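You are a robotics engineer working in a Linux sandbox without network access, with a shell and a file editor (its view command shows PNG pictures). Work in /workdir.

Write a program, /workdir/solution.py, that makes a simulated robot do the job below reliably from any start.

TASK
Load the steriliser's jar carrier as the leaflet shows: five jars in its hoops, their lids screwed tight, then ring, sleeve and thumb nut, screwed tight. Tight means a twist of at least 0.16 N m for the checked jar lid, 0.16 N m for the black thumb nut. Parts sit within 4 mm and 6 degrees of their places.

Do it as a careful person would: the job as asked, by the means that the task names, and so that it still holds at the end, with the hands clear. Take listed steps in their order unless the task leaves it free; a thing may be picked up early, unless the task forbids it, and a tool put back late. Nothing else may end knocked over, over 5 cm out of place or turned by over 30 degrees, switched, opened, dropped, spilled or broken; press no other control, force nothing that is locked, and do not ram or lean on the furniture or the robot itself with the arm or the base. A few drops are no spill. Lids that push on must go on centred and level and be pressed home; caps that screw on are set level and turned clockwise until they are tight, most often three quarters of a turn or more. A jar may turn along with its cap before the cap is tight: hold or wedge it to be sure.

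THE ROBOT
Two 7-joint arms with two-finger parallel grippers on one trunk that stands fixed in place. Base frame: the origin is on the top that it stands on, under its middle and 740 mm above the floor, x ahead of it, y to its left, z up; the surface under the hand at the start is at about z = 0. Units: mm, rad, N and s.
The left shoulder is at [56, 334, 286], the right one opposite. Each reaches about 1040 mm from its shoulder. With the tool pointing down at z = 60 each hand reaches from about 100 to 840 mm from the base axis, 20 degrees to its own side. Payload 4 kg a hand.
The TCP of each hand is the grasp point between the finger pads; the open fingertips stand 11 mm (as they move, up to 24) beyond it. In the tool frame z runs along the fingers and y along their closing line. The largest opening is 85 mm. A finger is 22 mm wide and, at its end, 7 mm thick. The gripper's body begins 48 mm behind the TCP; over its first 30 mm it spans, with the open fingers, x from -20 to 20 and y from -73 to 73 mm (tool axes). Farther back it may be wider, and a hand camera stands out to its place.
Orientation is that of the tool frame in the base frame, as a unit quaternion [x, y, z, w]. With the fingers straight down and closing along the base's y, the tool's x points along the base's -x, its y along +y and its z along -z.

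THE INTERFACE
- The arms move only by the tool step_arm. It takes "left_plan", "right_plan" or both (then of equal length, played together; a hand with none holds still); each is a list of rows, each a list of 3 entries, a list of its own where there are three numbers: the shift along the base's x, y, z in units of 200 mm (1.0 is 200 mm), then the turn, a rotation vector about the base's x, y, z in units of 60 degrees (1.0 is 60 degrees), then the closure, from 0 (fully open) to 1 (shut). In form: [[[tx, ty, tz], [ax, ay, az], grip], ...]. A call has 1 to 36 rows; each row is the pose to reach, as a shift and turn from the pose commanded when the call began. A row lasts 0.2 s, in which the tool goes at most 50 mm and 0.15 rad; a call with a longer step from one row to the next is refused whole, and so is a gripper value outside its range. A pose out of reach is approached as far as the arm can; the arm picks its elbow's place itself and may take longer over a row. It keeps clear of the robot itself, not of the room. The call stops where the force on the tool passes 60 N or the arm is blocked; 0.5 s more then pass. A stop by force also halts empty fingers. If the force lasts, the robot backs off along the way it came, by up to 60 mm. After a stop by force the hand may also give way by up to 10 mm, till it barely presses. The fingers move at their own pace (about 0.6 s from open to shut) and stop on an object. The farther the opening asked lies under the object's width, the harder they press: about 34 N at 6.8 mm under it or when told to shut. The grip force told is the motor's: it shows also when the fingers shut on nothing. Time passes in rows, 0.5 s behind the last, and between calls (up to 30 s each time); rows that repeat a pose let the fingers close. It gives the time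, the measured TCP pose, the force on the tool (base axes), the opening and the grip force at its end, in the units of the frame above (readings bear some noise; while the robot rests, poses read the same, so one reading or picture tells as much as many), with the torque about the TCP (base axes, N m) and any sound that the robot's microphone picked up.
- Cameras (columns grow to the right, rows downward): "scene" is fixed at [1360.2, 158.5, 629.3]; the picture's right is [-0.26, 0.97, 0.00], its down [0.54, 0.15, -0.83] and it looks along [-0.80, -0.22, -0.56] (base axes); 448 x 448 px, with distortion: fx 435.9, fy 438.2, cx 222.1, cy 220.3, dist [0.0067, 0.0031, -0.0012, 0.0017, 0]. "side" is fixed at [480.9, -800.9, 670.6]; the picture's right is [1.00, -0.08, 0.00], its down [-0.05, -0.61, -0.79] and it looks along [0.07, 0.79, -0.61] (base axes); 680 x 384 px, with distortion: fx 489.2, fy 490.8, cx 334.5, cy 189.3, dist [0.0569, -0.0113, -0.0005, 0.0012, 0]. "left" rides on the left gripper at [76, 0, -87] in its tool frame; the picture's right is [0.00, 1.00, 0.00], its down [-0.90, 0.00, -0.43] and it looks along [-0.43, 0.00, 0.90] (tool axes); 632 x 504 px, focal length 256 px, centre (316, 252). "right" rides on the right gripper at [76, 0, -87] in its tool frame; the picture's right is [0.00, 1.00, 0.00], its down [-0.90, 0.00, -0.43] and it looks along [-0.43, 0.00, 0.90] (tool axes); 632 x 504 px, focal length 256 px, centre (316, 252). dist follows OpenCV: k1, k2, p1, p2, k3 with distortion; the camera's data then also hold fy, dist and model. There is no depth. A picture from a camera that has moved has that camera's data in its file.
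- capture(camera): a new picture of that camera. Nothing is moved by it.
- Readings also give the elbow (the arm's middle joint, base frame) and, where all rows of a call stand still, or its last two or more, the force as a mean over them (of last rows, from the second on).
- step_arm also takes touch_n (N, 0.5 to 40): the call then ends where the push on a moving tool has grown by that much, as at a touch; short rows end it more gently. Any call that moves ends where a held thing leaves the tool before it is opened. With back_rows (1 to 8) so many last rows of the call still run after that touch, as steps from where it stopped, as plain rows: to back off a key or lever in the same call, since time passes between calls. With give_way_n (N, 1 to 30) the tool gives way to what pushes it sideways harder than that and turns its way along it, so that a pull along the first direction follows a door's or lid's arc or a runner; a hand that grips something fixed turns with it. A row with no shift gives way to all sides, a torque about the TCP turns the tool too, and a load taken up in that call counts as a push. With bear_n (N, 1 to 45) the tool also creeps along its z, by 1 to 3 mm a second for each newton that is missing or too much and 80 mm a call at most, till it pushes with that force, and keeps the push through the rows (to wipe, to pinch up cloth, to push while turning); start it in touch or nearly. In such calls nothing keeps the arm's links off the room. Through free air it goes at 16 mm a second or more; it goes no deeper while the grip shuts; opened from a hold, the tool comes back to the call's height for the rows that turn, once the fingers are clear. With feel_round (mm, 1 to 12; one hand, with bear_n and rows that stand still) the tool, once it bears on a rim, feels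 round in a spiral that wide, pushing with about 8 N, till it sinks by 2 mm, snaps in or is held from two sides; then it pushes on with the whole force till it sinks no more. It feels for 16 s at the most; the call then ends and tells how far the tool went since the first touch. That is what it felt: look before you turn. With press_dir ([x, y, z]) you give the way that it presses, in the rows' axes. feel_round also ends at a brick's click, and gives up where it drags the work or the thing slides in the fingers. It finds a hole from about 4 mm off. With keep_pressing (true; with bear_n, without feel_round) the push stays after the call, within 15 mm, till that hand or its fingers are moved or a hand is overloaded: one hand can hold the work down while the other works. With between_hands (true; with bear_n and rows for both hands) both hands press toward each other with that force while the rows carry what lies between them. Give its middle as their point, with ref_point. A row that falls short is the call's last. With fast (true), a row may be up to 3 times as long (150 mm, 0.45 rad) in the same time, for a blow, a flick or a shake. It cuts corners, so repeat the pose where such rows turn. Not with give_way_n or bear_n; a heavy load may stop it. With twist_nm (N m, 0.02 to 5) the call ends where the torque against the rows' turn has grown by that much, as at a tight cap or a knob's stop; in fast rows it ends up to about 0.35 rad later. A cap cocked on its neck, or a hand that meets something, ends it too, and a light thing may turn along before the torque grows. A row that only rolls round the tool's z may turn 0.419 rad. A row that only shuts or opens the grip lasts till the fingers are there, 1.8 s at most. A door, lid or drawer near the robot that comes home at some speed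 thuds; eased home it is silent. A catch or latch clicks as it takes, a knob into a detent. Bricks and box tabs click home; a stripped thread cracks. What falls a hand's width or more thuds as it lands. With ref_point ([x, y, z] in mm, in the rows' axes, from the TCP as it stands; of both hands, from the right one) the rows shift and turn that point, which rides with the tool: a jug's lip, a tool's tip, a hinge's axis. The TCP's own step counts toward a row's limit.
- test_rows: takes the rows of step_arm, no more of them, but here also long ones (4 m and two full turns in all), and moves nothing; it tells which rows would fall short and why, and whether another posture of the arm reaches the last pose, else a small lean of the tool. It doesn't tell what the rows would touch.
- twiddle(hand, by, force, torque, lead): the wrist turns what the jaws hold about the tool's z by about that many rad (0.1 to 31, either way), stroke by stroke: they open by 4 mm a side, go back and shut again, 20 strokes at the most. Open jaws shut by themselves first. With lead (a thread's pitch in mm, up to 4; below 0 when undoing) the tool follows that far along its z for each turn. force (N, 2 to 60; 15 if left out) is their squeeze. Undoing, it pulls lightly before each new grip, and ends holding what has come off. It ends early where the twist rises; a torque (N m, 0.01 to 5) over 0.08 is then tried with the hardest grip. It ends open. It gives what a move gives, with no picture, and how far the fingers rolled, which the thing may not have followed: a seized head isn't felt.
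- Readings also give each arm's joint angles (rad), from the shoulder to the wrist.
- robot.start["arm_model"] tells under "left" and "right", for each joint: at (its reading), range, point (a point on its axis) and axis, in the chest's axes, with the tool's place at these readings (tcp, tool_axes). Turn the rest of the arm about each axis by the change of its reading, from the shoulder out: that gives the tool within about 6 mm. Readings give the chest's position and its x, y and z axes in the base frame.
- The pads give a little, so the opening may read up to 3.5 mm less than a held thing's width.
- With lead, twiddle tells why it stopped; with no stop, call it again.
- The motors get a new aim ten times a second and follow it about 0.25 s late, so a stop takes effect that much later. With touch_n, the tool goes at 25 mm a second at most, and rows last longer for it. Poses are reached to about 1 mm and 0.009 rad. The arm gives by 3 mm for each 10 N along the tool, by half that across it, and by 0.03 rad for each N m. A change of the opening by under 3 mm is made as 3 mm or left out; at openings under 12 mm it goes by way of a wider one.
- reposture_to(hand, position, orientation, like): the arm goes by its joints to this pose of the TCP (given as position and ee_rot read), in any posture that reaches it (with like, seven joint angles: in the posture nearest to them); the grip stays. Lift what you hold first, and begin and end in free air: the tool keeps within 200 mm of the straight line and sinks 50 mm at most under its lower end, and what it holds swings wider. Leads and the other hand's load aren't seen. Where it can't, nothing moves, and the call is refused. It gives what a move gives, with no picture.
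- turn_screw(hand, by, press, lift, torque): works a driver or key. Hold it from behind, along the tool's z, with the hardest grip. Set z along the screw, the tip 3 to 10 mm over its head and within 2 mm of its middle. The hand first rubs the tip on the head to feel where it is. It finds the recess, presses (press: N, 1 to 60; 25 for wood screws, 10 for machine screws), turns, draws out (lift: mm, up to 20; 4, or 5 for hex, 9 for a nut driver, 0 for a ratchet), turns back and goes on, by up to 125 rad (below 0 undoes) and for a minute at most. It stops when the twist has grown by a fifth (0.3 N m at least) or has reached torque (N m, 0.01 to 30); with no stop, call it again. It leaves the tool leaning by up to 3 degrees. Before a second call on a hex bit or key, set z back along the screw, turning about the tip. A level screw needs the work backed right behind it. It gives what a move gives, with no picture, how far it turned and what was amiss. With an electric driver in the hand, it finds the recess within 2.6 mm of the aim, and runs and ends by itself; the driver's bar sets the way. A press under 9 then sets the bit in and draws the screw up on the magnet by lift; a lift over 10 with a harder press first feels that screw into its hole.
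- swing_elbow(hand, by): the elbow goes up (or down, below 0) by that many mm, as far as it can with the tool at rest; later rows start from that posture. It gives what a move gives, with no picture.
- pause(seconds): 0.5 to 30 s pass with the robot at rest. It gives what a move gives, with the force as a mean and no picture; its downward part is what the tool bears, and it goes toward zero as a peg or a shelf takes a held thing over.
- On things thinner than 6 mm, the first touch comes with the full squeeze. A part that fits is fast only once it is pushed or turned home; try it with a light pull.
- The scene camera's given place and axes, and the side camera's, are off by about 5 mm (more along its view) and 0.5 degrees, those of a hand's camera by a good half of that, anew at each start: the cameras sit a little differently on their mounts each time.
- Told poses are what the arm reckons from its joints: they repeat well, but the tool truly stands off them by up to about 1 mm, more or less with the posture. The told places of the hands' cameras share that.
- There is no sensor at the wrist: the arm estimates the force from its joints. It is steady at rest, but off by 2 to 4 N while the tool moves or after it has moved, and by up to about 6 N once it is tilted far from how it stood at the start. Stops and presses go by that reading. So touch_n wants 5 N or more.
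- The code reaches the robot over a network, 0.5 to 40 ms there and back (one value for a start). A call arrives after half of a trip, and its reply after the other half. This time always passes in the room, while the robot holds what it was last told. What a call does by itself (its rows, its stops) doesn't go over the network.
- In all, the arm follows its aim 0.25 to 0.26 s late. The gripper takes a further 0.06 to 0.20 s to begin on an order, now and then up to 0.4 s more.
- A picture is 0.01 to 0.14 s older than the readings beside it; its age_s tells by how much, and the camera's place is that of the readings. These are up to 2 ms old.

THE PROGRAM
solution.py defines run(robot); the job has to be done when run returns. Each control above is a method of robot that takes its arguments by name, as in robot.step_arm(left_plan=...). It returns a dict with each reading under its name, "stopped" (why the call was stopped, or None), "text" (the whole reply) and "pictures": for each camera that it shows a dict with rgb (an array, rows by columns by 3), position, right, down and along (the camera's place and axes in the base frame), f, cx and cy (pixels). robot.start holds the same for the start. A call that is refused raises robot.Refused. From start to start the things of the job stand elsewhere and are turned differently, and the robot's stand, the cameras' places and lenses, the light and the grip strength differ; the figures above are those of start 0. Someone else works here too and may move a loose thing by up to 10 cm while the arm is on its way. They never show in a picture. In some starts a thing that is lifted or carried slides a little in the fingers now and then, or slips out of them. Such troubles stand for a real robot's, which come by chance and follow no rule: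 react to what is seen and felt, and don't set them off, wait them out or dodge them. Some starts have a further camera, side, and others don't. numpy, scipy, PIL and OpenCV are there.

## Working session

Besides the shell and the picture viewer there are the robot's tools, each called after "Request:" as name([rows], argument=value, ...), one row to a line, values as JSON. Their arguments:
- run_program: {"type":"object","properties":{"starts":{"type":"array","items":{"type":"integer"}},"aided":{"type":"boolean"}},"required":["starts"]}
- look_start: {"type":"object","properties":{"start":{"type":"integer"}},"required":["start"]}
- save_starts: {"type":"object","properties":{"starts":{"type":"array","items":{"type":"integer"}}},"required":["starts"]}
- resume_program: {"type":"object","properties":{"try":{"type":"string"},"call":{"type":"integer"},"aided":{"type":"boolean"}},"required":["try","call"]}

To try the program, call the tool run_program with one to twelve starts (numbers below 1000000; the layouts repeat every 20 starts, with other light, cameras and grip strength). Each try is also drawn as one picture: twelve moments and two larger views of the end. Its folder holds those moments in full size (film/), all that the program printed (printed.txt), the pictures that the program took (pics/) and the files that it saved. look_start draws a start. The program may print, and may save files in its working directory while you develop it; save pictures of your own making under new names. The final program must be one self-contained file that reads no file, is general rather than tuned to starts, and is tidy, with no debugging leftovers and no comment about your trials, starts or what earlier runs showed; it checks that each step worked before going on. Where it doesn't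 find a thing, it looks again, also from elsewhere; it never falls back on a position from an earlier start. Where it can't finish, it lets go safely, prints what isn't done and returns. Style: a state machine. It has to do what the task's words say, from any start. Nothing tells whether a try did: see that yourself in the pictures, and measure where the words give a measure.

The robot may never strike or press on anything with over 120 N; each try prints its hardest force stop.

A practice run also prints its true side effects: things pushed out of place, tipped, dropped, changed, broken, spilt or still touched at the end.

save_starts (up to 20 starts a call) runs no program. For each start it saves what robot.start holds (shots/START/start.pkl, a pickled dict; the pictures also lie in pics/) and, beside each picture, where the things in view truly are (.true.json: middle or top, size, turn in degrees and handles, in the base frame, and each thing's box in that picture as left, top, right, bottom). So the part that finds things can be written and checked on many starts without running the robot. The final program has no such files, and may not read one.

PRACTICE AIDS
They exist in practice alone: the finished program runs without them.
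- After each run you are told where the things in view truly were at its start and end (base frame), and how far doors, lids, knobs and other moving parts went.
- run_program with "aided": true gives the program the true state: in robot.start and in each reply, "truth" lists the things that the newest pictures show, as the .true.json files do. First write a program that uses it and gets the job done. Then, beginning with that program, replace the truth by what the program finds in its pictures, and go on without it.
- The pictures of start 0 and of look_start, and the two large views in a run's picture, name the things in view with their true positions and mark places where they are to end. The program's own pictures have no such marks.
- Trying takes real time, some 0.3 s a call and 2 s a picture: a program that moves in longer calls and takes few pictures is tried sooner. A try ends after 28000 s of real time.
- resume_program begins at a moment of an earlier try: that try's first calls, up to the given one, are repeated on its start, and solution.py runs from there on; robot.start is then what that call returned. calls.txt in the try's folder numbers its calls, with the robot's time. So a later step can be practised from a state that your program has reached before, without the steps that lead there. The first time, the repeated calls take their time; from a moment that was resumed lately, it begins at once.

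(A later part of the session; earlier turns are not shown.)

```bash
cd /workdir; cat src/c_view.py
```

```text
# ---------------------------------------------------------------- pictures

def blur(image, sigma):
    return cv2.GaussianBlur(image, (0, 0), sigma)


def sample(image, u, v):
    """The image's values at two-dimensional arrays of columns and rows; zero outside."""
    u, v = np.asarray(u, np.float32), np.asarray(v, np.float32)
    return np.concatenate([cv2.remap(image, u[i:i + 30000], v[i:i + 30000], cv2.INTER_LINEAR)
                           for i in range(0, len(u), 30000)])


class View:
    """A picture of a hand's camera; mount is that camera's offset from its told place."""

    def __init__(self, picture, mount, opening):
        self.rgb, self.mount, self.opening = np.asarray(picture["rgb"], np.float32), mount, opening
        self.told = np.array(picture["position"], float), Rotation.from_matrix(
            np.array([picture[axis] for axis in ("right", "down", "along")]).T).as_matrix()
        self.focal, self.middle = float(picture["f"]), (float(picture["cx"]) - 0.5, float(picture["cy"]) - 0.5)
        self.edge_maps = {}
        self.clear = self.beside_fingers()

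    def camera(self, mount=None):
        mount = self.mount if mount is None else mount
        return self.told[0] + self.told[1] @ mount[:3], self.told[1] @ rot(mount[3:])

    def pixels(self, local):
        return local[..., :2] / np.maximum(local[..., 2:], 5) * self.focal + self.middle

    def project(self, points, mount=None):
        place, axes = self.camera(mount)
        return self.pixels((points - place) @ axes)

    def shows(self, point):
        return sample(self.clear, *self.project(point)[:, None, None])[0, 0] > 0.5

    def on_level(self, pixels, z):
        """Where the rays through these pixels meet the level z."""
        place, axes = self.camera()
        rays = np.concatenate([(pixels - self.middle) / self.focal, np.ones_like(pixels[..., :1])], -1) @ axes.T
        return place + rays * (z - place[2]) / np.minimum(rays[..., 2:], -1e-3)

    def fill(self, image, pixels, value):
        cv2.fillConvexPoly(image, cv2.convexHull(np.clip(pixels, -4000, 4000).round().astype(np.int32)), value)

    def beside_fingers(self):
        """One where the picture shows something else than the gripper."""
        clear = np.ones(self.rgb.shape[:2], np.float32)
        y, tip = self.opening / 2, fingertip(self.opening)
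        pad = [(x, y + out, tip - back) for x in (-11.5, 11.5) for out, back in ((0, 0), (8, 0), (0, 40), (15, 38))]
        link = [(x, *yz) for x in (-20, 20) for yz in ((y + 2, tip - 40), (y + 16, tip - 38), (y + 34, tip - 52),
                                                       (4, -80), (72, -80))]
        for part in pad, link:
            for mirror in vec(1, 1, 1), vec(1, -1, 1):
                local = (np.array(part) * mirror - LENS) @ LENS_AXES - self.mount[:3]
                self.fill(clear, self.pixels(local @ rot(self.mount[3:])), 0)
        clear[int(0.84 * len(clear)):] = 0
        return cv2.erode(clear, np.ones((5, 5)), borderValue=0)

    def beside(self, things):
        """One where the picture shows neither the gripper nor one of these things."""
        seen, (lens, axes) = self.clear.copy(), self.camera()
        for thing in things:
            centre, axis, radius, half = thing.cylinders()[0]
            rims = np.vstack([circle(centre + end * half * axis, axis, radius + 1, 16) for end in (-1, 1)])
            if ((rims - lens) @ axes[:, 2]).min() > 20:
                self.fill(seen, self.project(rims), 0)
        return seen

    def edges(self, scale):
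        """Slopes of light, redness and yellowness, and the run of edges, relative to the contrast round about."""
        scale = scale or (1.4 if self.told[0][2] > 295 else 2.8)
        if scale not in self.edge_maps:
            red, green, blue = np.moveaxis(blur(self.rgb, scale), -1, 0)
            light = (red + green + blue) / 3
            slopes = [np.gradient(layer)[::-1] for layer in (light, (red - green) / (light + 25),
                                                             (green - blue) / (light + 25))]
            slopes[0] = [slope / (light + 25) for slope in slopes[0]]
            maps, faint = [], (0.012 / scale) ** 2
            for x, y in slopes:
                contrast = np.sqrt(blur(x * x + y * y, 2.5 * scale) + faint)
                maps += [x / contrast, y / contrast]
            x, y = np.moveaxis(slopes, 1, 0)
            contrast = blur((x * x + y * y).sum(0), 2.5 * scale) + 3 * faint
            maps += [(x * x - y * y).sum(0) / contrast / 2, (x * y).sum(0) / contrast]
            self.edge_maps[scale] = np.dstack(maps[:4]), np.dstack(maps[4:])
        return self.edge_maps[scale]

    def along_edges(self, points, tangents, scale, seen):
        """The four kinds of edge across short pieces of line (camera axes first), and their length in sight."""
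        depth = np.maximum(points[2], 20)
        x, y = points[0] / depth, points[1] / depth
        nx, ny = tangents[1] - y * tangents[2], x * tangents[2] - tangents[0]
        length = np.sqrt(nx * nx + ny * ny) + 1e-6
        nx, ny = nx / length, ny / length
        u, v = x * self.focal + self.middle[0], y * self.focal + self.middle[1]
        a, b = (sample(maps, u, v) for maps in self.edges(scale))
        found = (a[..., 0] * nx + a[..., 1] * ny, a[..., 2] * nx + a[..., 3] * ny, b[..., 0] * nx + b[..., 1] * ny,
                 b[..., 2] * (nx * nx - ny * ny) + b[..., 3] * 2 * nx * ny)
        return found, sample(seen, u, v) * length * self.focal / depth * (points[2] > 20)

    def from_above(self, centre, half, step, hiding):
        """Brightness and validity of the picture, laid out on a level square."""
        offsets = np.arange(-half, half + step / 2, step)
        places = centre + np.stack(np.meshgrid(offsets, offsets, [0.0]), -1)[:, :, 0]
        u, v = np.moveaxis(self.project(places), -1, 0)
        return sample(self.rgb, u, v).mean(-1), sample(self.beside(hiding), u, v)


def climb(score, start, spread, rounds=14, count=160, seed=0):
    """Finds the highest score near start by sampling ever more closely round the best tries."""
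    random, best, spread = np.random.default_rng(seed), np.array(start, float), np.array(spread, float)
    middle, shape = best, np.diag(spread)
    for _ in range(rounds):
        tries = np.vstack([best, middle, middle + random.normal(size=(count, len(best))) @ shape])
        values = score(tries)
        elite = tries[np.argsort(-values)[:count // 8]]
        best, middle = elite[0], elite.mean(0)
        covariance = 0.8 * np.cov(elite.T) + 0.2 * shape.T @ shape + np.diag((0.004 * spread) ** 2)
        shape = np.linalg.cholesky(covariance).T
    return best, float(values.max())


# ---------------------------------------------------------------- the carrier, known by the holes in its plate

HOLES = np.array([(22 + 13.5 * k) * heading((j + k % 2 / 2) * FIFTH / (2 + k)) + UP * PLATE_TOP
                  for k in range(6) for j in range(10 + 5 * k)])


def dark_spots(view, centre, half, step, hiding=()):
    """How much each place at the plate's level looks like one of its holes, and whether it is in sight."""
    grey, seen = view.from_above(at_height(centre, PLATE_TOP), half, step, hiding)
    grey = np.log(grey + 12)
    spots = blur(grey, 4.5 / step) - blur(grey, 1.6 / step)
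    seen = (blur(seen, 3 / step) > 0.9).astype(np.float32)
    return spots * seen / np.sqrt(blur(spots ** 2 * seen, 8 / step) + 0.03 ** 2), seen


def hole_places(tries):
    """The holes, as complex numbers, for tries of x, y and yaw."""
    return (tries[:, :1] + 1j * tries[:, 1:2]) + np.exp(1j * tries[:, 2:]) * (HOLES[:, 0] + 1j * HOLES[:, 1])


def match_holes(view, guess, reach, turn, hiding=()):
    """The carrier near a guess in one view, how surely it is there, and the pixels of the holes seen."""
    half = PLATE_RADIUS + reach + 15
    spots, seen = dark_spots(view, guess.centre, half, 1.0, hiding)

    def score(tries):
        at = hole_places(tries) + half * (1 + 1j)
        return sample(spots, at.real, at.imag).sum(1) / np.sqrt(sample(seen, at.real, at.imag).sum(1) + 10)

    shifts = np.arange(-reach, reach + 0.1, 2.0)
    tries = np.stack(np.meshgrid(shifts, shifts, guess.yaw + np.arange(-turn, turn, 0.03)), -1).reshape(-1, 3)
    best, sureness = climb(score, tries[score(tries).argmax()], (1, 1, 0.015), 7, 64)
    at = hole_places(best[None])[0] + half * (1 + 1j)
    window = (np.arange(-3, 4) + 1j * np.arange(-3, 4)[:, None]).ravel()
    window = window[np.abs(window) < 3.5]
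    for _ in range(4):
        weight = np.maximum(sample(spots, (at[:, None] + window).real, (at[:, None] + window).imag), 0) ** 2
        at = at + weight @ window / (weight.sum(1) + 1e-6)
    found = np.flatnonzero(weight.max(1) > 2.5)
    places = np.column_stack([at.real - half, at.imag - half, np.full(len(at), PLATE_TOP)]) + guess.centre
    return Flat(*(guess.centre[:2] + best[:2]), best[2]), sureness, (found, view.project(places[found]))


def search_carrier(views, centre, half):
    """The surest carrier in a wide square, or None."""
    offsets = np.hypot(*np.meshgrid(*[np.arange(-104, 105, 2.0)] * 2))
    rings = np.cos(2 * np.pi * (offsets - 22) / 13.5) * (np.abs(offsets - 55.75) < 40.5)
    matches = []
    for view in views:
        fit = cv2.filter2D(dark_spots(view, centre, half, 2.0)[0], -1, rings, borderType=cv2.BORDER_CONSTANT)
        for _ in range(3):
            row, column = np.unravel_index(fit.argmax(), fit.shape)
            cv2.circle(fit, (int(column), int(row)), 4, 0, -1)
            guess = Flat(centre[0] + 2 * column - half, centre[1] + 2 * row - half, 0)
            matches.append(match_holes(view, guess, 4, FIFTH / 2)[:2])
    carrier, sureness = max(matches, key=lambda match: match[1])
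    return carrier if sureness > 9 else None


def calibrate(views, carrier):
    """Corrects the mount of one hand's camera by its views of the carrier; gives the carrier as it sees it."""
    matches = [(view, *match_holes(view, carrier, 18, 0.05)) for view in views]
    matches = [(view, *holes) for view, _, sureness, holes in matches if sureness > 9]
    if len(matches) < 2:
        raise Trouble("the carrier's holes could not be made out")

    def misses(x):
        holes, slack = Flat(*x[6:9]).to_base(HOLES), x[9:].reshape(-1, 3)
        errors = [(view.project(holes[found] + off, x[:6]) - pixels).ravel()
                  for (view, found, pixels), off in zip(matches, slack)]
        errors = np.r_[np.concatenate(errors) / 0.4, slack.ravel() / 0.2]
        return np.r_[errors / (1 + errors ** 2 / 2) ** 0.25, x[:3] / vec(1.6, 1.6, 3.4), x[3:6] / 0.004]

    x = least_squares(misses, np.r_[views[0].mount, carrier.centre[:2], carrier.yaw, np.zeros(3 * len(matches))],
                      x_scale="jac", max_nfev=40).x
    views[0].mount[:] = x[:6]
    for view in views:
        view.clear = view.beside_fingers()
    calibrate.dbg=(len(matches),[len(m[1]) for m in matches],np.median(np.abs(misses(x)))*0.5,x[9:].reshape(-1,3))
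    return Flat(*x[6:9])
```

```bash
cd /workdir; cat src/d_find.py
```

```text
# ---------------------------------------------------------------- the round parts, known by their outlines

NEAR, FAR, SIDE = range(3)
FINE, MEDIUM, COARSE = 0.7, 1.4, None


class Outline:
    """The edges of a round part.

    Each is given as (NEAR or FAR arc, or SIDE lines; height above the foot, or its span; radius; the end from
    which alone it shows, or 0; how light, redness and yellowness typically step outwards; how plain it is).
    """

    def __init__(self, look, density):
        rows, (size, height) = [], SIZES[look.split()[-1]]
        for arc, z, radius, end, *weights in EDGES[look]:
            low, high = z if arc == SIDE else (z, z)
            count = max(int((high - low if arc == SIDE else 3.2 * radius) * density / size), 4)
            for t in (np.arange(count) + 0.5) / count:
                level = low + (high - low) * t - height / 2
                if arc == SIDE:
                    rows += [(level, radius, 0, way, 0, 0, way * (high - low) / count, end, *weights)
                             for way in (-1, 1)]
                elif arc == NEAR:
                    rows += [(level, radius, 0, 2 * t - 1, 0, 2 / count, 0, end, *weights)]
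                else:
                    rows += [(level, radius, 2 * np.pi * t, 1 - 2 * t, 2 * np.pi / count, -2 / count, 0, end, *weights)]
        self.table = np.array(rows, np.float32).T
        self.weights = self.table[8:]

    def pieces(self, view, centres, axes):
        """Points and tangents in the camera's axes, for many poses at once."""
        level, radius, angle, by_limb, sweep, sweep_by_limb, rise, end = self.table[:8]
        place, frame = view.camera()
        centres, axes = ((centres - place) @ frame).astype(np.float32), (axes @ frame).astype(np.float32)
        above = -(centres * axes).sum(1, keepdims=True)
        facing = -centres - above * axes + np.float32(1e-3)
        away = np.linalg.norm(facing, axis=1, keepdims=True)
        facing /= away
        centres, axes, facing, beside = (a.T[..., None] for a in (centres, axes, facing, np.cross(axes, facing)))
        limb = np.arccos(np.minimum(radius / away, 1))
        angle = angle + by_limb * limb
        cos, sin = radius * np.cos(angle), radius * np.sin(angle)
        tangents = (cos * beside - sin * facing) * (sweep + sweep_by_limb * limb) + rise * axes * (limb > 0)
        return centres + level * axes + cos * facing + sin * beside, tangents * ((above - level) * end >= 0)


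EDGES = {
    "jar": [(NEAR, 66, 23.5, 0, 1.1, -.8, -.9, .6), (FAR, 66, 23.5, 1, 1.1, -1.1, -1.1, .8),
            (FAR, 66, 20.4, 1, -.5, .6, .7, .3), (FAR, 51.5, 23.5, 1, .8, -.4, -.3, .4),
            (NEAR, 44.2, 24.6, 0, 1.2, -1, -.4, .7), (NEAR, 3.5, 24.5, 0, -.4, .7, .4, .3),
            (NEAR, 2.5, 27, 0, 1, -.8, -.8, .8), (SIDE, (3, 51), 27.2, 0, .2, -.4, -.5, .5)],
    "lying jar": [(NEAR, 66, 23.4, 0, -.1, .4, .6, .4), (FAR, 66, 23.5, 1, .6, -.6, -.7, .7),
                  (NEAR, 52, 23.5, 0, -.5, .4, .4, .3), (NEAR, 44.2, 24.4, 0, .8, -.7, -.5, .5),
                  (NEAR, 4.5, 22.7, 0, .7, -.2, -.3, .4), (FAR, 4.5, 23, -1, .6, -.9, -.6, .4),
                  (NEAR, 1.5, 26.3, 0, .4, -.5, -.5, .3), (SIDE, (3, 51), 27.2, 0, .2, -.3, -.5, .7),
                  (SIDE, (6, 44), 24.7, 0, 0, .6, -.1, .3), (SIDE, (57, 66), 23.3, 0, -.7, .4, 0, .4)],
    "lid": [(NEAR, 10.4, 25.9, 1, 1.2, -1, -.5, .7), (FAR, 10.4, 25.9, 1, 1, -.4, -1.1, .6),
            (NEAR, .7, 26.2, 0, -.5, 1, -.6, .6), (SIDE, (0, 10.5), 26.5, 0, 0, .6, -.7, .3)],
    "sleeve": [(NEAR, 39.5, 4.4, 1, -1.2, .7, -.1, .8), (FAR, 39.5, 4.4, 1, -1.1, .7, 0, .7),
               (NEAR, 40, 10, 0, 1, -.8, -.7, .7), (FAR, 40, 10.1, 1, .9, -.5, -.2, .7),
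               (NEAR, 0, 9.7, 0, -.4, .7, .6, .5), (SIDE, (0, 40), 9.8, 0, -.1, .4, .4, .5)],
    "lying sleeve": [(NEAR, 40, 10, 0, -.9, .6, 0, .6), (FAR, 40, 10, 1, -.4, .5, .3, .3),
                     (NEAR, 0, 10, 0, .9, -.6, 0, .6), (FAR, 0, 10, -1, .4, -.5, -.3, .3),
                     (SIDE, (0, 40), 9.8, 0, .8, -.1, .3, .5)],
    "nut": [(NEAR, 17.2, 3.9, 1, -1.2, -.4, -.5, .8), (FAR, 17.2, 3.9, 1, -1.2, -.2, -.4, .7),
            (NEAR, 16.5, 15.2, 0, .3, -.7, -.7, .3), (FAR, 16, 15.2, 1, -.7, -.7, -.8, .6),
            (NEAR, 1.5, 15, 0, -.6, -.3, -.4, .3), (SIDE, (0, 17), 15.3, 0, -.7, -.5, -.6, .5)],
    "ring": [(NEAR, 22.3, 4, 1, -1.2, .3, .2, .8), (FAR, 22.3, 4, 1, -1.2, .3, .2, .8),
             (NEAR, 22, 11, 1, 1, -.6, -.5, .6), (FAR, 22, 11.3, 1, .8, -.8, -.8, .5),
             (NEAR, 3.3, 57.4, 1, -1.1, 1, 1, .7), (FAR, 3.3, 57.4, 1, -1, 1, 1, .7),
             (NEAR, 3.3, 74.2, 1, 1.1, -1.1, -1.1, .9), (FAR, 3.3, 74.2, 1, 1.1, -1.1, -1.1, .8)],
    "post": [(NEAR, 20.2, 3, 1, .3, -.2, -.2, .4), (FAR, 20.4, 3, 1, .3, -.5, -.5, .6),
             (SIDE, (0, 18), 3.7, 0, 0, 0, 0, .5)]}
OUTLINES = {(look, fine): Outline(look, 8 if fine else 2.2) for look in EDGES for fine in (False, True)}


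def agreement(look, sights, centres, axes, scale=FINE):
    """How well the pictures show a part's edges for each pose: about one where it is, zero elsewhere."""
    outline = OUTLINES[look, scale == FINE]
    total, usual = np.zeros(len(centres)), np.full(len(centres), 30.0)
    for view, seen in sights:
        pixels = view.project(centres)
        near = np.flatnonzero((np.abs(pixels / view.middle - 1) < 1.15).all(1))
        if len(near):
            found, length = view.along_edges(*outline.pieces(view, centres[near], axes[near]), scale, seen)
            total[near] += sum((edge * length) @ weight for edge, weight in zip(found, outline.weights))
            usual[near] += length @ (outline.weights ** 2).sum(0)
    return total / usual


def freedom(shifts=(), turns=()):
    """The ways in which a pose may vary, each as long as it is likely to."""
    return np.array([np.r_[shift, 0, 0, 0] for shift in shifts] + [np.r_[0, 0, 0, turn] for turn in turns])


def fit(thing, sights, ways, scale=FINE, rounds=12, count=120):
    """The pose near the thing's that agrees best with the pictures, and how well."""
    def poses(tries):
        change = tries @ ways
        return thing.centre + change[:, :3], Rotation.from_rotvec(change[:, 3:]).apply(thing.axis)

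    def score(tries):
        return agreement(thing.look, sights, *poses(tries), scale) - 0.002 * (tries ** 2).sum(1)

    best, value = climb(score, np.zeros(len(ways)), np.ones(len(ways)), rounds, count)
    centres, axes = poses(best[None])
    return Thing(thing.kind, centres[0], axes[0], thing.spin), value


def refit(thing, sights, ways):
    """Fits to blurred edges first and then to sharp ones."""
    rounds = 4 + len(ways)
    return fit(fit(thing, sights, ways, MEDIUM, rounds, 80)[0], sights, 0.45 * ways, FINE, rounds, 80)


def in_sight(view, thing, others):
    """Where the picture shows neither the gripper nor anything that stands in front of the thing."""
    lens = view.camera()[0]
    return view.beside([other for other in others if other is not thing
                        and norm(other.top - lens) < norm(thing.top - lens)])


# ---------------------------------------------------------------- straight edges: board, leaflet, spokes

def stitches(corners, weights, spacing):
    """Points and tangents along the lines from corner to corner, and how the edge there looks."""
    rows = []
    for a, b in zip(np.array(corners, float), np.array(corners[1:], float)):
        count = int(norm(b - a) / spacing) + 1
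        rows += [np.r_[a + (b - a) * (k + 0.5) / count, (b - a) / count, weights] for k in range(count)]
    return np.array(rows, np.float32).T


BOARD_EDGES = stitches([(*(BOARD_HALF - 1) * signs, BOARD_TOP) for signs in
                        ((-1, -1), (1, -1), (1, 1), (-1, 1), (-1, -1))], (-.3, -.1, -.55, .55), 22)
LEAFLET_EDGES = stitches([(-210, 38, 265), (-210, -95, 3), (210, -95, 3), (210, 38, 265)], (1, -1.1, -1.1, .8), 18)
SPOKE_EDGES = np.hstack([stitches([rot(k * FIFTH * UP) @ (x, 3.6 * side, 0) for x in (17, 54)[::-side]],
                                  (1, -1, -1, .7), 6) for k in range(5) for side in (-1, 1)])


def line_agreement(edges, sights, places, yaws, scale):
    """How well the pictures show these edges for each place and turn about the vertical."""
    turns = Rotation.from_rotvec(np.outer(yaws, UP)).as_matrix()
    total, usual = 0, 100
    for view, seen in sights:
        lens, frame = view.camera()
        local = (frame.T @ turns).astype(np.float32)
        points = local @ edges[:3] + ((places - lens) @ frame).astype(np.float32)[..., None]
        found, length = view.along_edges(*(a.transpose(1, 0, 2) for a in (points, local @ edges[3:6])), scale, seen)
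        total = total + sum((edge * length) @ weight for edge, weight in zip(found, edges[6:]))
        usual = usual + length @ (edges[6:] ** 2).sum(0)
    return total / np.sqrt(usual) / np.sqrt(len(sights))


def search_flat(edges, views, centre, yaws, alongs, acrosses):
    """The board or the leaflet: first the line it stands along, then its place on that line."""
    sights = [(view, view.clear) for view in views]

    def score(tries, scale=MEDIUM):
        at = complex(*centre[:2]) + (tries[:, 0] + 1j * tries[:, 1]) * np.exp(1j * tries[:, 2])
        return line_agreement(edges, sights, np.column_stack([at.real, at.imag, 0 * at.real]), tries[:, 2], scale)

    def better(start):
        tries = start + np.outer(alongs, (1, 0, 0))
        rough, _ = climb(score, tries[score(tries).argmax()], (8, 4, 0.02), 6, 64)
        return climb(lambda tries: score(tries, FINE), rough, (2, 1.5, 0.005), 6, 64)

    tries = np.stack(np.meshgrid([0.0], acrosses, yaws), -1).reshape(-1, 3)
    (along, side, yaw), value = max(map(better, peaks(tries * (1, 1, 300), score(tries), 20, 5) / (1, 1, 300)),
                                    key=lambda result: result[1])
    return Flat(*(centre + rot(yaw * UP) @ (along, side, 0))[:2], yaw), value


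def peaks(places, values, apart, count):
    """The best places, each at some distance from the better ones."""
    kept, values = [], values.copy()
    while len(kept) < count and values.max() > -np.inf:
        kept.append(places[values.argmax()])
        values[np.linalg.norm(places[:, :3] - kept[-1][:3], axis=1) < apart] = -np.inf
    return np.array(kept)


def find_furniture(world, views):
    """Finds the board under the carrier and the leaflet behind it."""
    board, sure = search_flat(BOARD_EDGES, views, world.carrier.centre, np.arange(0, np.pi, 0.015),
                              np.arange(-250, 251, 5.0), np.arange(-90, 91, 5.0))
    if heading(board.yaw + np.pi / 2) @ board.centre > 0:
        board.yaw -= np.pi
    leaflet, surer = search_flat(LEAFLET_EDGES, views, board.to_base((0, 330, 0)),
                                 board.yaw + np.arange(-0.5, 0.5, 0.018), np.arange(-300, 301, 5.0),
                                 np.arange(-100, 140, 4.0))
    if sure < 10 or surer < 16:
        raise Trouble("the board or the leaflet could not be made out")
    world.board, world.leaflet, world.pegs = board, leaflet, [board.to_base((320, 10, 0))]


def spokes_turn(ring, sights):
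    """The ring's turn about the vertical."""
    yaws = np.arange(0, FIFTH, 0.01)
    places = np.tile(ring.foot + UP * RING_THICKNESS, (len(yaws), 1))
    return float(yaws[line_agreement(SPOKE_EDGES, sights, places, yaws, FINE).argmax()])


# ---------------------------------------------------------------- looking for parts

AXES = np.eye(3)


def astride(world, kind, places):
    """Centres and axes of a flat part that leans from the table on the board's edge."""
    radius, height = SIZES[kind]
    local = world.board.to_local(places)[:, :2]
    beyond = np.abs(local) - BOARD_HALF
    out = np.maximum(beyond, 0) + 1e-3 * (beyond == beyond.max(1, keepdims=True))
    away = np.linalg.norm(out, axis=1)
    out = np.pad(np.sign(local) * out / away[:, None], ((0, 0), (0, 1))) @ rot(world.board.yaw * UP).T
    tilt = np.full(len(places), 0.4)
    for _ in range(4):
        tilt = np.arctan2(BOARD_TOP, away - height / 2 * np.sin(tilt) + radius * np.cos(tilt))
    sin, cos = np.sin(tilt)[:, None], np.cos(tilt)[:, None]
    return places * (1, 1, 0) + UP * (radius * sin + height / 2 * cos), UP * cos + out * sin


def resting_poses(world, look, places):
    """Centres and axes that a part may have at these places."""
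    kind = look.split()[-1]
    radius, height = SIZES[kind]
    inside = -box_distance(world.board.to_local(places)[:, :2], BOARD_HALF)
    floor = places + np.outer(inside > 0, UP * BOARD_TOP)
    if look != kind:
        axes = np.array([heading(a) for a in np.arange(0, np.pi * (2 if kind == "jar" else 1), np.pi / 9)])
        return np.repeat(floor + UP * radius, len(axes), axis=0), np.tile(axes, (len(places), 1))
    poses = [(floor + UP * height / 2, np.tile(UP, (len(places), 1)))]
    if kind in ("lid", "nut"):
        poses.append(astride(world, kind, places[(inside < 2) & (inside > -radius)]))
    return tuple(np.vstack(column) for column in zip(*poses))


def at_rest(world, thing, sights):
    """The best fit among the poses near the thing's in which it would plainly rest, and how well it fits."""
    inside, results = world.within_board(thing.centre), []
    for floor in {BOARD_TOP * (inside > margin) for margin in (-4, 4)}:
        if thing.look != thing.kind:
            lying = Thing(thing.kind, at_height(thing.centre, floor + thing.radius), at_height(thing.axis, 0))
            results.append(refit(lying, sights, freedom(AXES[:2] * 1.5, [UP * 0.03])))
        else:
            level = Thing(thing.kind, at_height(thing.centre, floor + thing.height / 2))
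            results.append(refit(level, sights, freedom(AXES[:2] * 2.5)))
    if thing.kind == "lid" and -thing.radius < inside < 3:
        def poses(tries):
            return astride(world, thing.kind, np.pad(tries, ((0, 0), (0, 1))))

        best, value = climb(lambda tries: agreement(thing.look, sights, *poses(tries)), thing.centre[:2], (2, 2), 7, 64)
        results.append((Thing(thing.kind, *(column[0] for column in poses(best[None]))), value))
    return max(results, key=lambda result: result[1])


def sights_of(thing, views, others):
    """The nearest views that show the thing, each with what of it is not hidden."""
    views = sorted((view for view in views if view.shows(thing.centre)),
                   key=lambda view: norm(view.camera()[0] - thing.centre))
    return [(view, in_sight(view, thing, others)) for view in views[:5]]


def settle(world, thing, views, others):
    """Fits a loose part to the views, and tells how well it fits."""
    sights, give = sights_of(thing, views, others), 0.07 if thing.kind in ("lid", "nut") else 0.02
    if not sights:
        return thing, 0.0
    if thing.look != thing.kind:
        ways = freedom(AXES * vec(3, 3, 1), [UP * 0.12])
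    else:
        ways = freedom(AXES * vec(2.5, 2.5, 1.5), AXES[:2] * give)
    thing, _ = fit(thing, sights, ways, COARSE, 7, 80)
    thing, value = refit(thing, sights, freedom(AXES * 1.3, np.array(across(thing.axis)) * 1.3 * give))
    resting, resting_value = at_rest(world, thing, sights)
    if resting_value > (0.96 if thing.kind == "nut" and thing.tilt > 0.2 else 0.76) * value:
        thing, value = resting, resting_value
    if thing.kind == "ring":
        thing.spin = spokes_turn(thing, sights)
    return thing, value


def candidates(world, look, views, count, others, places):
    """Fits of parts that look like this at the likeliest of the places, each with how well it fits."""
    kind = look.split()[-1]
    centres, axes = resting_poses(world, look, places)
    sights = [(view, view.clear) for view in views]
    values = np.concatenate([agreement(look, sights, centres[i:i + 4000], axes[i:i + 4000], COARSE)
                             for i in range(0, len(centres), 4000)])
    guesses = [Thing(kind, pose[:3], pose[3:])
               for pose in peaks(np.hstack([centres, axes]), values, 0.8 * SIZES[kind][0] + 6, count)]
    if look == "lying jar":
        guesses += [Thing(kind, guess.centre + shift * guess.axis, -guess.axis) for guess in guesses
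                    for shift in (-6, 6)]
    return [settle(world, guess, views, others) for guess in guesses]


def free_places(world, kind, step, others, around, reach):
    """A grid of places on and beside the board, or round a place, that nothing else takes up."""
    half = (540, 290) if around is None else (reach, reach)
    places = np.stack(np.meshgrid(*(np.arange(-h, h, step) for h in half), [0.0]), -1).reshape(-1, 3)
    places = world.board.to_base(places + (0, 20, 0)) if around is None else places + at_height(around, 0)
    free = (world.leaflet_distance(places + UP * 10) > 0) & (places[:, 0] > 40)
    for centre, radius in [(world.carrier.centre, PLATE_RADIUS)] + [(t.centre, t.radius) for t in others]:
        free &= np.linalg.norm(places[:, :2] - centre[:2], axis=1) > radius + 0.5 * min(SIZES[kind])
    return places[free]


def search_parts(world, kind, views, count, others, around=None, reach=0):
    """Up to count loose parts of a kind, the surest first."""
    fits, kept = [], []
    for look, coarser, least in (kind, 1.0, 0.52), ("lying " + kind, 1.4, 0.66):
        places = free_places(world, kind, coarser * (3 if SIZES[kind][0] < 20 else 4), others, around, reach)
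        if look in EDGES and len(places) and sum(margin > 0.3 for _, margin in fits) < count:
            found = candidates(world, look, views, count + (3 if around is None else 1), others, places)
            fits = [(thing, value - least) for thing, value in found] + fits
    for thing, margin in sorted(fits, key=lambda result: -result[1]):
        if margin > 0 and all(gap(thing.centre, other.centre) > 1.3 * other.radius for other in kept):
            thing.value=margin
            kept.append(thing)
    return kept[:count]


def measure_fitted(world, thing, views):
    """Fits a part that sits in the carrier to the views, and tells how well it fits."""
    sights = sights_of(thing, views, [other for other in world.fitted() if other.kind != "ring"])
    if not sights:
        return thing, 0.0
    level = Thing(thing.kind, thing.centre, UP, thing.spin)
    found, value = refit(level, sights, freedom(AXES * vec(1.6, 1.6, 1.2)))
    if thing.kind == "ring":
        found.spin = spokes_turn(found, sights)
    return found, value


def measure_post(world, views):
    """Where the post's top is, and how well that fits."""
    post = Thing("post", at_height(world.carrier.centre, POST_TOP - SIZES["post"][1] / 2))
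    found, value = fit(post, [(view, view.clear) for view in views], freedom(AXES[:2] * 1.2))
    return at_height(found.centre, 0), value


def measure_held(thing, view, R):
    """Fits a thing between the pads, where it can only slide and pivot, and tells how well it fits."""
    ways = freedom([2 * R[:, 0], 0.3 * R[:, 1], 2.5 * R[:, 2]], [0.05 * R[:, 1]])
    sights = [(view, view.clear)]
    found, value = refit(fit(thing, sights, 1.5 * ways, COARSE, 8, 80)[0], sights, ways)
    near, near_value = refit(thing, sights, 0.3 * ways)
    if near_value > 0.85 * value:
        found, value = near, near_value
    if thing.kind == "ring":
        found.spin = spokes_turn(found, sights)
    return found, value


# ---------------------------------------------------------------- keeping the picture of the table up to date

def locate_carrier(world, views):
    """Finds the carrier anywhere on the table."""
    if world.fitted():
        return
    carrier = search_carrier(views, vec(480, -30, 0), 320)
    if carrier is None:
        raise Trouble("the carrier is not found")
    world.carrier, world.post = carrier, carrier.centre


def track_carrier(world, views):
    """Measures the carrier where it is believed to be."""
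    if not world.of("ring", True):
        matches = [match_holes(view, world.carrier, 6, 0.06, world.fitted())[:2] for view in views]
        sureness = vec(*(max(sureness - 5, 0) for _, sureness in matches))
        if not sureness.any():
            raise Trouble("the carrier is no longer where it was")
        world.carrier = Flat(*np.average([(*flat.centre[:2], flat.yaw) for flat, _ in matches], 0, sureness))
        world.post = world.carrier.centre
    if not world.free_slots("lid") and world.free_slots("nut"):
        measure_post(world, views)


def read_carrier(world, views):
    """Measures the parts in the carrier."""
    for thing in world.fitted():
        found, value = measure_fitted(world, thing, views)
        if value > 0.3 and not world.covered(thing):
            thing.adopt(found)


def find_parts(world, views):
    """Finds the parts that are not yet in the carrier."""
    known = world.fitted()
    for kind in "ring", "jar", "lid", "nut", "sleeve":
        if world.free_slots(kind):
            known += search_parts(world, kind, views, len(world.free_slots(kind)), known)
    world.things = known
```

```bash
cd /workdir; cat src/e_plan.py
```

```text
# ---------------------------------------------------------------- planning how a part is taken and carried

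# Height of the grip above the part's foot, how far the fingertips pass that, and the opening on the way in.
GRIPS = {"jar": (46, 8, 75), "lid": (6, 4, 66), "ring": (18, 4, 45), "sleeve": (26, 4, 40), "nut": (9, 4, 50)}
STROKE = 1.2
CLEARANCE = 7.0
RAISES = 17, 70, 240
RETREAT = 55.0


def grasp_pose(world, thing, R):
    """The tool's pose, with these axes, in which the pads lie on the thing; None where there is no room."""
    level, overlap, opening = GRIPS[thing.kind]
    lean = -float(R[:, 0] @ thing.axis)
    corner = np.clip(25 * lean, -7, 7) if thing.flat else 0
    if not thing.flat:
        level += (thing.height / 2 - level) * abs(lean)
    p = thing.foot + level * thing.axis - R @ (corner, 0, fingertip(thing.grip_width) - overlap)
    for lift in np.arange(0, 3.1, 0.5):
        pose = p + lift * (thing.axis if thing.flat else UP), R
        if min(room(world, [pose], opening)[0], room(world, [pose], thing.grip_width, [thing])[0]) > 1.4:
            return pose
    return None


def room(world, poses, opening, skip=()):
    """The gripper's distance from the nearest thing in each pose."""
    hand = hand_spheres(opening)
    points = np.array([p + hand[:, :3] @ R.T for p, R in poses])
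    return (world.distance(points, skip) - hand[:, 3]).min(1)


def looking_poses(pose, side):
    """Two poses on the way to a grasp from which the thing is measured."""
    p, R = pose
    return [(p - 110 * R[:, 2] + 45 * side * R[:, 1], R), (p - 55 * R[:, 2], R)]


def turned(pose, angle, about):
    """A tool pose turned about the vertical through a place."""
    return about + rot(angle * UP) @ (pose[0] - about), rot(angle * UP) @ pose[1]


def thinned(poses, shift=28.0, turn=0.14):
    """Evenly paced poses along the same path, which start and end slowly."""
    dense = [p for a, b in zip(poses, poses[1:]) for p in between(a, b, steps_between(a, b, shift / 7, turn / 7))]
    kept = [poses[0]]
    for i, (pose, after) in enumerate(zip(dense, dense[1:])):
        ease = min(1, 0.35 + min(i, len(dense) - i) / 20)
        if steps_between(kept[-1], after, shift * ease, turn) > 1:
            kept.append(pose)
    return kept[1:] + [poses[-1]]


class Carry:
    """The ways of taking a held thing to a goal, just above what lies between, so that a slip does no harm."""

    def __init__(self, hand, load, goal):
        self.hand, self.world, self.load, self.goal = hand, hand.world, load, goal
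        self.reach = load.radius if load.look == load.kind else math.hypot(load.radius, load.height / 2)
        self.way = None

    def endings(self, start, held):
        """Turns about the vertical, the best first, each with the poses that set the thing down."""
        goal, kind, thing = self.goal, self.goal.kind, held.moved(start[1], start[0])
        righting = swing(thing.axis, UP if goal.tilt < 0.1 else at_height(thing.axis, 0))
        if goal.tilt > 0.1:
            turns = wrap(bearing(goal.axis) - bearing(thing.axis)) + np.pi * np.arange(-1, 2)
        elif kind == "ring" and goal.fitted:
            turns = (goal.spin - thing.spin) % FIFTH + FIFTH * np.arange(-4, 4)
        else:
            turns = np.radians(np.arange(-240, 241, 15))
        skip = [self.load, "floor"] + [t for t in self.world.fitted() if kind == "lid" and t.slot == goal.slot]
        skip += ["carrier"] * (goal.fitted and ENTRIES[kind] == POST_TOP)
        options = []
        for turn in turns:
            R = rot(turn * UP) @ righting @ start[1]
            poses = [(goal.centre - R @ held.centre, R)]
            if goal.fitted and kind in SCREWED_DOWN:
                poses += [turned(poses[0], angle, goal.centre) for angle in (-STROKE / 2, -STROKE)]
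            poses.append((poses[-1][0] - RETREAT * R[:, 2], poses[-1][1]))
            free = room(self.world, poses, goal.grip_width + 10, skip).min()
            if free > 2 and room(self.world, poses[:1], goal.grip_width, [self.load] + skip[2:])[0] > -1:
                options.append((0.4 * abs(turn) + 0.4 * max(12 - free, 0), turn, righting, poses))
        return [option[1:] for option in sorted(options, key=lambda option: option[0])]

    def path(self, start, held, turn, righting):
        """Poses from the start to just above the goal, and by how much the hand's size made them higher."""
        world, shell = self.world, held.shell()
        if self.way is None:
            self.way = world.low_way(start[0] + start[1] @ held.centre, self.goal.centre,
                                     max(self.reach, held.grip_width / 2 + 14) + 6, [self.load],
                                     self.hand.chain.shoulder)
        along = np.r_[0, np.linalg.norm(np.diff(self.way, axis=0), axis=1).cumsum()]
        share = np.linspace(0, 1, int(max(along[-1] / 10, (abs(turn) + norm(rotvec(righting))) / 0.07)) + 2)
        axes = [rot(turn * k * UP) @ rot(rotvec(righting) * k) @ start[1] for k in np.clip(share * 1.15, 0, 1)]
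        places = np.column_stack([np.interp(share * along[-1], along, w) for w in (*self.way.T, 0 * along)])
        ground = world.relief(places, self.reach + 6, [self.load])
        ground += np.where(ground > BOARD_TOP, 3, 0)
        places -= [R @ held.centre for R in axes]
        lowest = places[:, 2] = ground + CLEARANCE - [(shell @ R[2]).min() for R in axes]
        for _ in range(30):
            tight = room(world, list(zip(places, axes)), held.grip_width, [self.load]) < 4
            if not tight.any():
                break
            places[tight, 2] += 8
        raised = (places[:, 2] - lowest).max()
        apart = np.abs(share[:, None] - share) * max(along[-1], 40)
        places[:, 2] = (places[:, 2] - 2.5 * np.maximum(apart - 10, 0)).max(1)
        return thinned([start, (at_height(start[0], places[0, 2]), start[1]), *zip(places, axes)]), raised

    def options(self, start, held, most_raised, count):
        """Paths that end within the arm's reach, each with the poses that follow it."""
        for turn, righting, ending in self.endings(start, held):
            if self.hand.posture_for(ending)[0] is None:
                continue
            path, raised = self.path(start, held, turn, righting)
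            if raised <= most_raised:
                yield path, ending
            count -= 1
            if not count:
                return

    def posture(self, grasp, side, most_raised):
        """The posture at the first look from which the whole transfer can be made, or None."""
        for path, ending in self.options(grasp, self.load.held_from(grasp), most_raised, 4):
            posture = self.hand.posture_for(looking_poses(grasp, side) + [grasp] + path[1::2] + ending)[0]
            if posture is not None:
                return posture
        return None


class Transfer:
    """One part's way from where it is to a goal: its slot in the carrier, or a free place on the board."""

    def __init__(self, hand, thing, goal, pose, side, posture):
        self.hand, self.thing, self.goal, self.pose, self.side, self.posture = hand, thing, goal, pose, side, posture


class Planner:
    """Chooses hand, grasp and path. What cannot be fitted straight from above is first stood on the board."""

    def __init__(self, rig):
        self.rig, self.world = rig, rig.world
        self.random, self.variety = np.random.default_rng(0), 0.0
        self.effort = 0

    def plan(self, things):
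        """The transfer to be made next with one of these things, or None; awkward ones are tried last."""
        things = sorted(things, key=lambda thing: gap(thing.centre, self.world.carrier.centre))
        for self.effort in range(len(RAISES)):
            for planner in self.fitting, self.standing, self.laying:
                for thing in things:
                    transfer = planner(thing)
                    if not transfer and thing.look == "lying sleeve":
                        thing.axis = -thing.axis
                        transfer = planner(thing)
                    if transfer:
                        return transfer
        return None

    def hands_for(self, thing):
        """The hands that may take a thing, the nearer first."""
        near, far = sorted(self.rig.hands, key=lambda hand: gap(hand.chain.shoulder, thing.centre))
        farther = gap(far.chain.shoulder, thing.centre) - gap(near.chain.shoulder, thing.centre)
        return [near, far] if farther < 230 or self.effort else [near]

    def fitting(self, thing):
        if thing.tilt > 0.07:
            return None
        goals = [self.world.seat(thing.kind, slot) for slot in self.world.free_slots(thing.kind)]
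        first = self.world.leaflet.centre if thing.kind == "jar" else self.hands_for(thing)[0].chain.shoulder
        return self.transfer(thing, [0], sorted(goals, key=lambda goal: gap(goal.centre, first)), None)

    def standing(self, thing):
        goals = [Thing(thing.kind, spot + UP * thing.height / 2) for spot in self.spots(thing)]
        leans = [0, 15, 30, 45, 60] if thing.look == thing.kind else [45, 60, 72][:2 + self.effort]
        return self.transfer(thing, leans, goals, self.fitting)

    def laying(self, thing):
        """A lying thing that cannot be stood up where it is is first laid somewhere handier."""
        if thing.look == thing.kind:
            return None
        shoulder = self.hands_for(thing)[0].chain.shoulder
        goals = [Thing(thing.kind, spot + UP * thing.radius, way * np.cross(UP, spot - shoulder))
                 for spot in self.spots(thing) for way in (1, -1)]
        return self.transfer(thing, [90, 105, 120, 135], goals, self.standing)

    def leads_on(self, thing, goal, planner):
        """Whether the next transfer could be planned with the thing at this goal."""
        present = Thing(thing.kind, thing.centre, thing.axis, thing.spin)
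        thing.adopt(goal)
        try:
            return planner(thing) is not None
        finally:
            thing.adopt(present)

    def spots(self, thing):
        """Free places on the board: the handiest for one arm, then the handiest for both."""
        world = self.world
        local = np.stack(np.meshgrid(*(np.arange(-h, h, 10.0) for h in BOARD_HALF), [BOARD_TOP]), -1).reshape(-1, 3)
        places, inside = world.board.to_base(local), -box_distance(local[:, :2], BOARD_HALF)
        size = thing.radius if thing.look == thing.kind else thing.height / 2 + 10
        free = np.min([world.distance(places + UP * z, [thing, "floor"]) for z in (5, 40)], axis=0) - size
        cost = (np.linalg.norm(places - thing.centre, axis=1) + 5 * np.maximum(55 - free, 0)
                + 5 * np.maximum(size + 40 - inside, 0) + 2 * np.maximum(130 - world.leaflet_distance(places), 0))
        cost[(free < 14) | (inside < size + 8)] = np.inf
        reaches = [np.linalg.norm(places[:, :2] - hand.chain.shoulder[:2], axis=1) for hand in self.rig.hands]
        strain = [4 * np.maximum(np.maximum(400 - reach, reach - 640), 0) for reach in reaches]
        return [*peaks(places, -cost - np.minimum(*strain), 70, 3), *peaks(places, -cost - np.maximum(*strain), 70, 3)]

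    def grasps(self, hand, thing, lean):
        """Grasps of the thing that the hand can reach, the best first."""
        if thing.tilt < 0.07:
            yaws = np.radians(np.arange(0, 360, 15))
        else:
            yaws = bearing(thing.axis) + np.radians([0, 180, 15, -15, 165, 195] + [35, -35, 145, 215] * thing.flat)
        found, opening = [], GRIPS[thing.kind][2]
        for yaw, pitch in itertools.product(yaws, {lean, -lean}):
            R = swing(UP, thing.axis) @ tool(yaw, math.radians(pitch))
            pose = grasp_pose(self.world, thing, R) if R[2, 2] < -0.3 else None
            if pose is None or not len(hand.chain.postures(*pose)):
                continue
            for side in 1, -1:
                poses = looking_poses(pose, side)
                cost = hand.posture_for(poses + [pose])[1] if room(self.world, poses, opening).min() > 8 else math.inf
                if cost < math.inf:
                    free = room(self.world, [pose], opening, [thing, "floor"])[0]
                    cost += self.variety * self.random.random()
                    found.append((cost + 0.4 * max(14 - free, 0) + 6 * abs(R[2, 1]), pose, side))
                    break
        return [grasp[1:] for grasp in sorted(found, key=lambda grasp: grasp[0])]

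    def transfer(self, thing, leans, goals, next_planner):
        """The first workable transfer, with the least lean of the hand against the thing's axis."""
        hands, dead_ends = self.hands_for(thing), []
        carries = [Carry(hand, thing, goal) for hand in hands for goal in goals]
        for lean in leans:
            for hand in hands:
                grasps = self.grasps(hand, thing, lean)
                for carry in (carry for carry in carries if carry.hand is hand and carry.goal not in dead_ends):
                    for pose, side in grasps[:3] + grasps[3::4]:
                        posture = carry.posture(pose, side, RAISES[self.effort])
                        if posture is None:
                            continue
                        if next_planner is None or self.leads_on(thing, carry.goal, next_planner):
                            return Transfer(hand, thing, carry.goal, pose, side, posture)
                        dead_ends.append(carry.goal)
                        break
        return None
```

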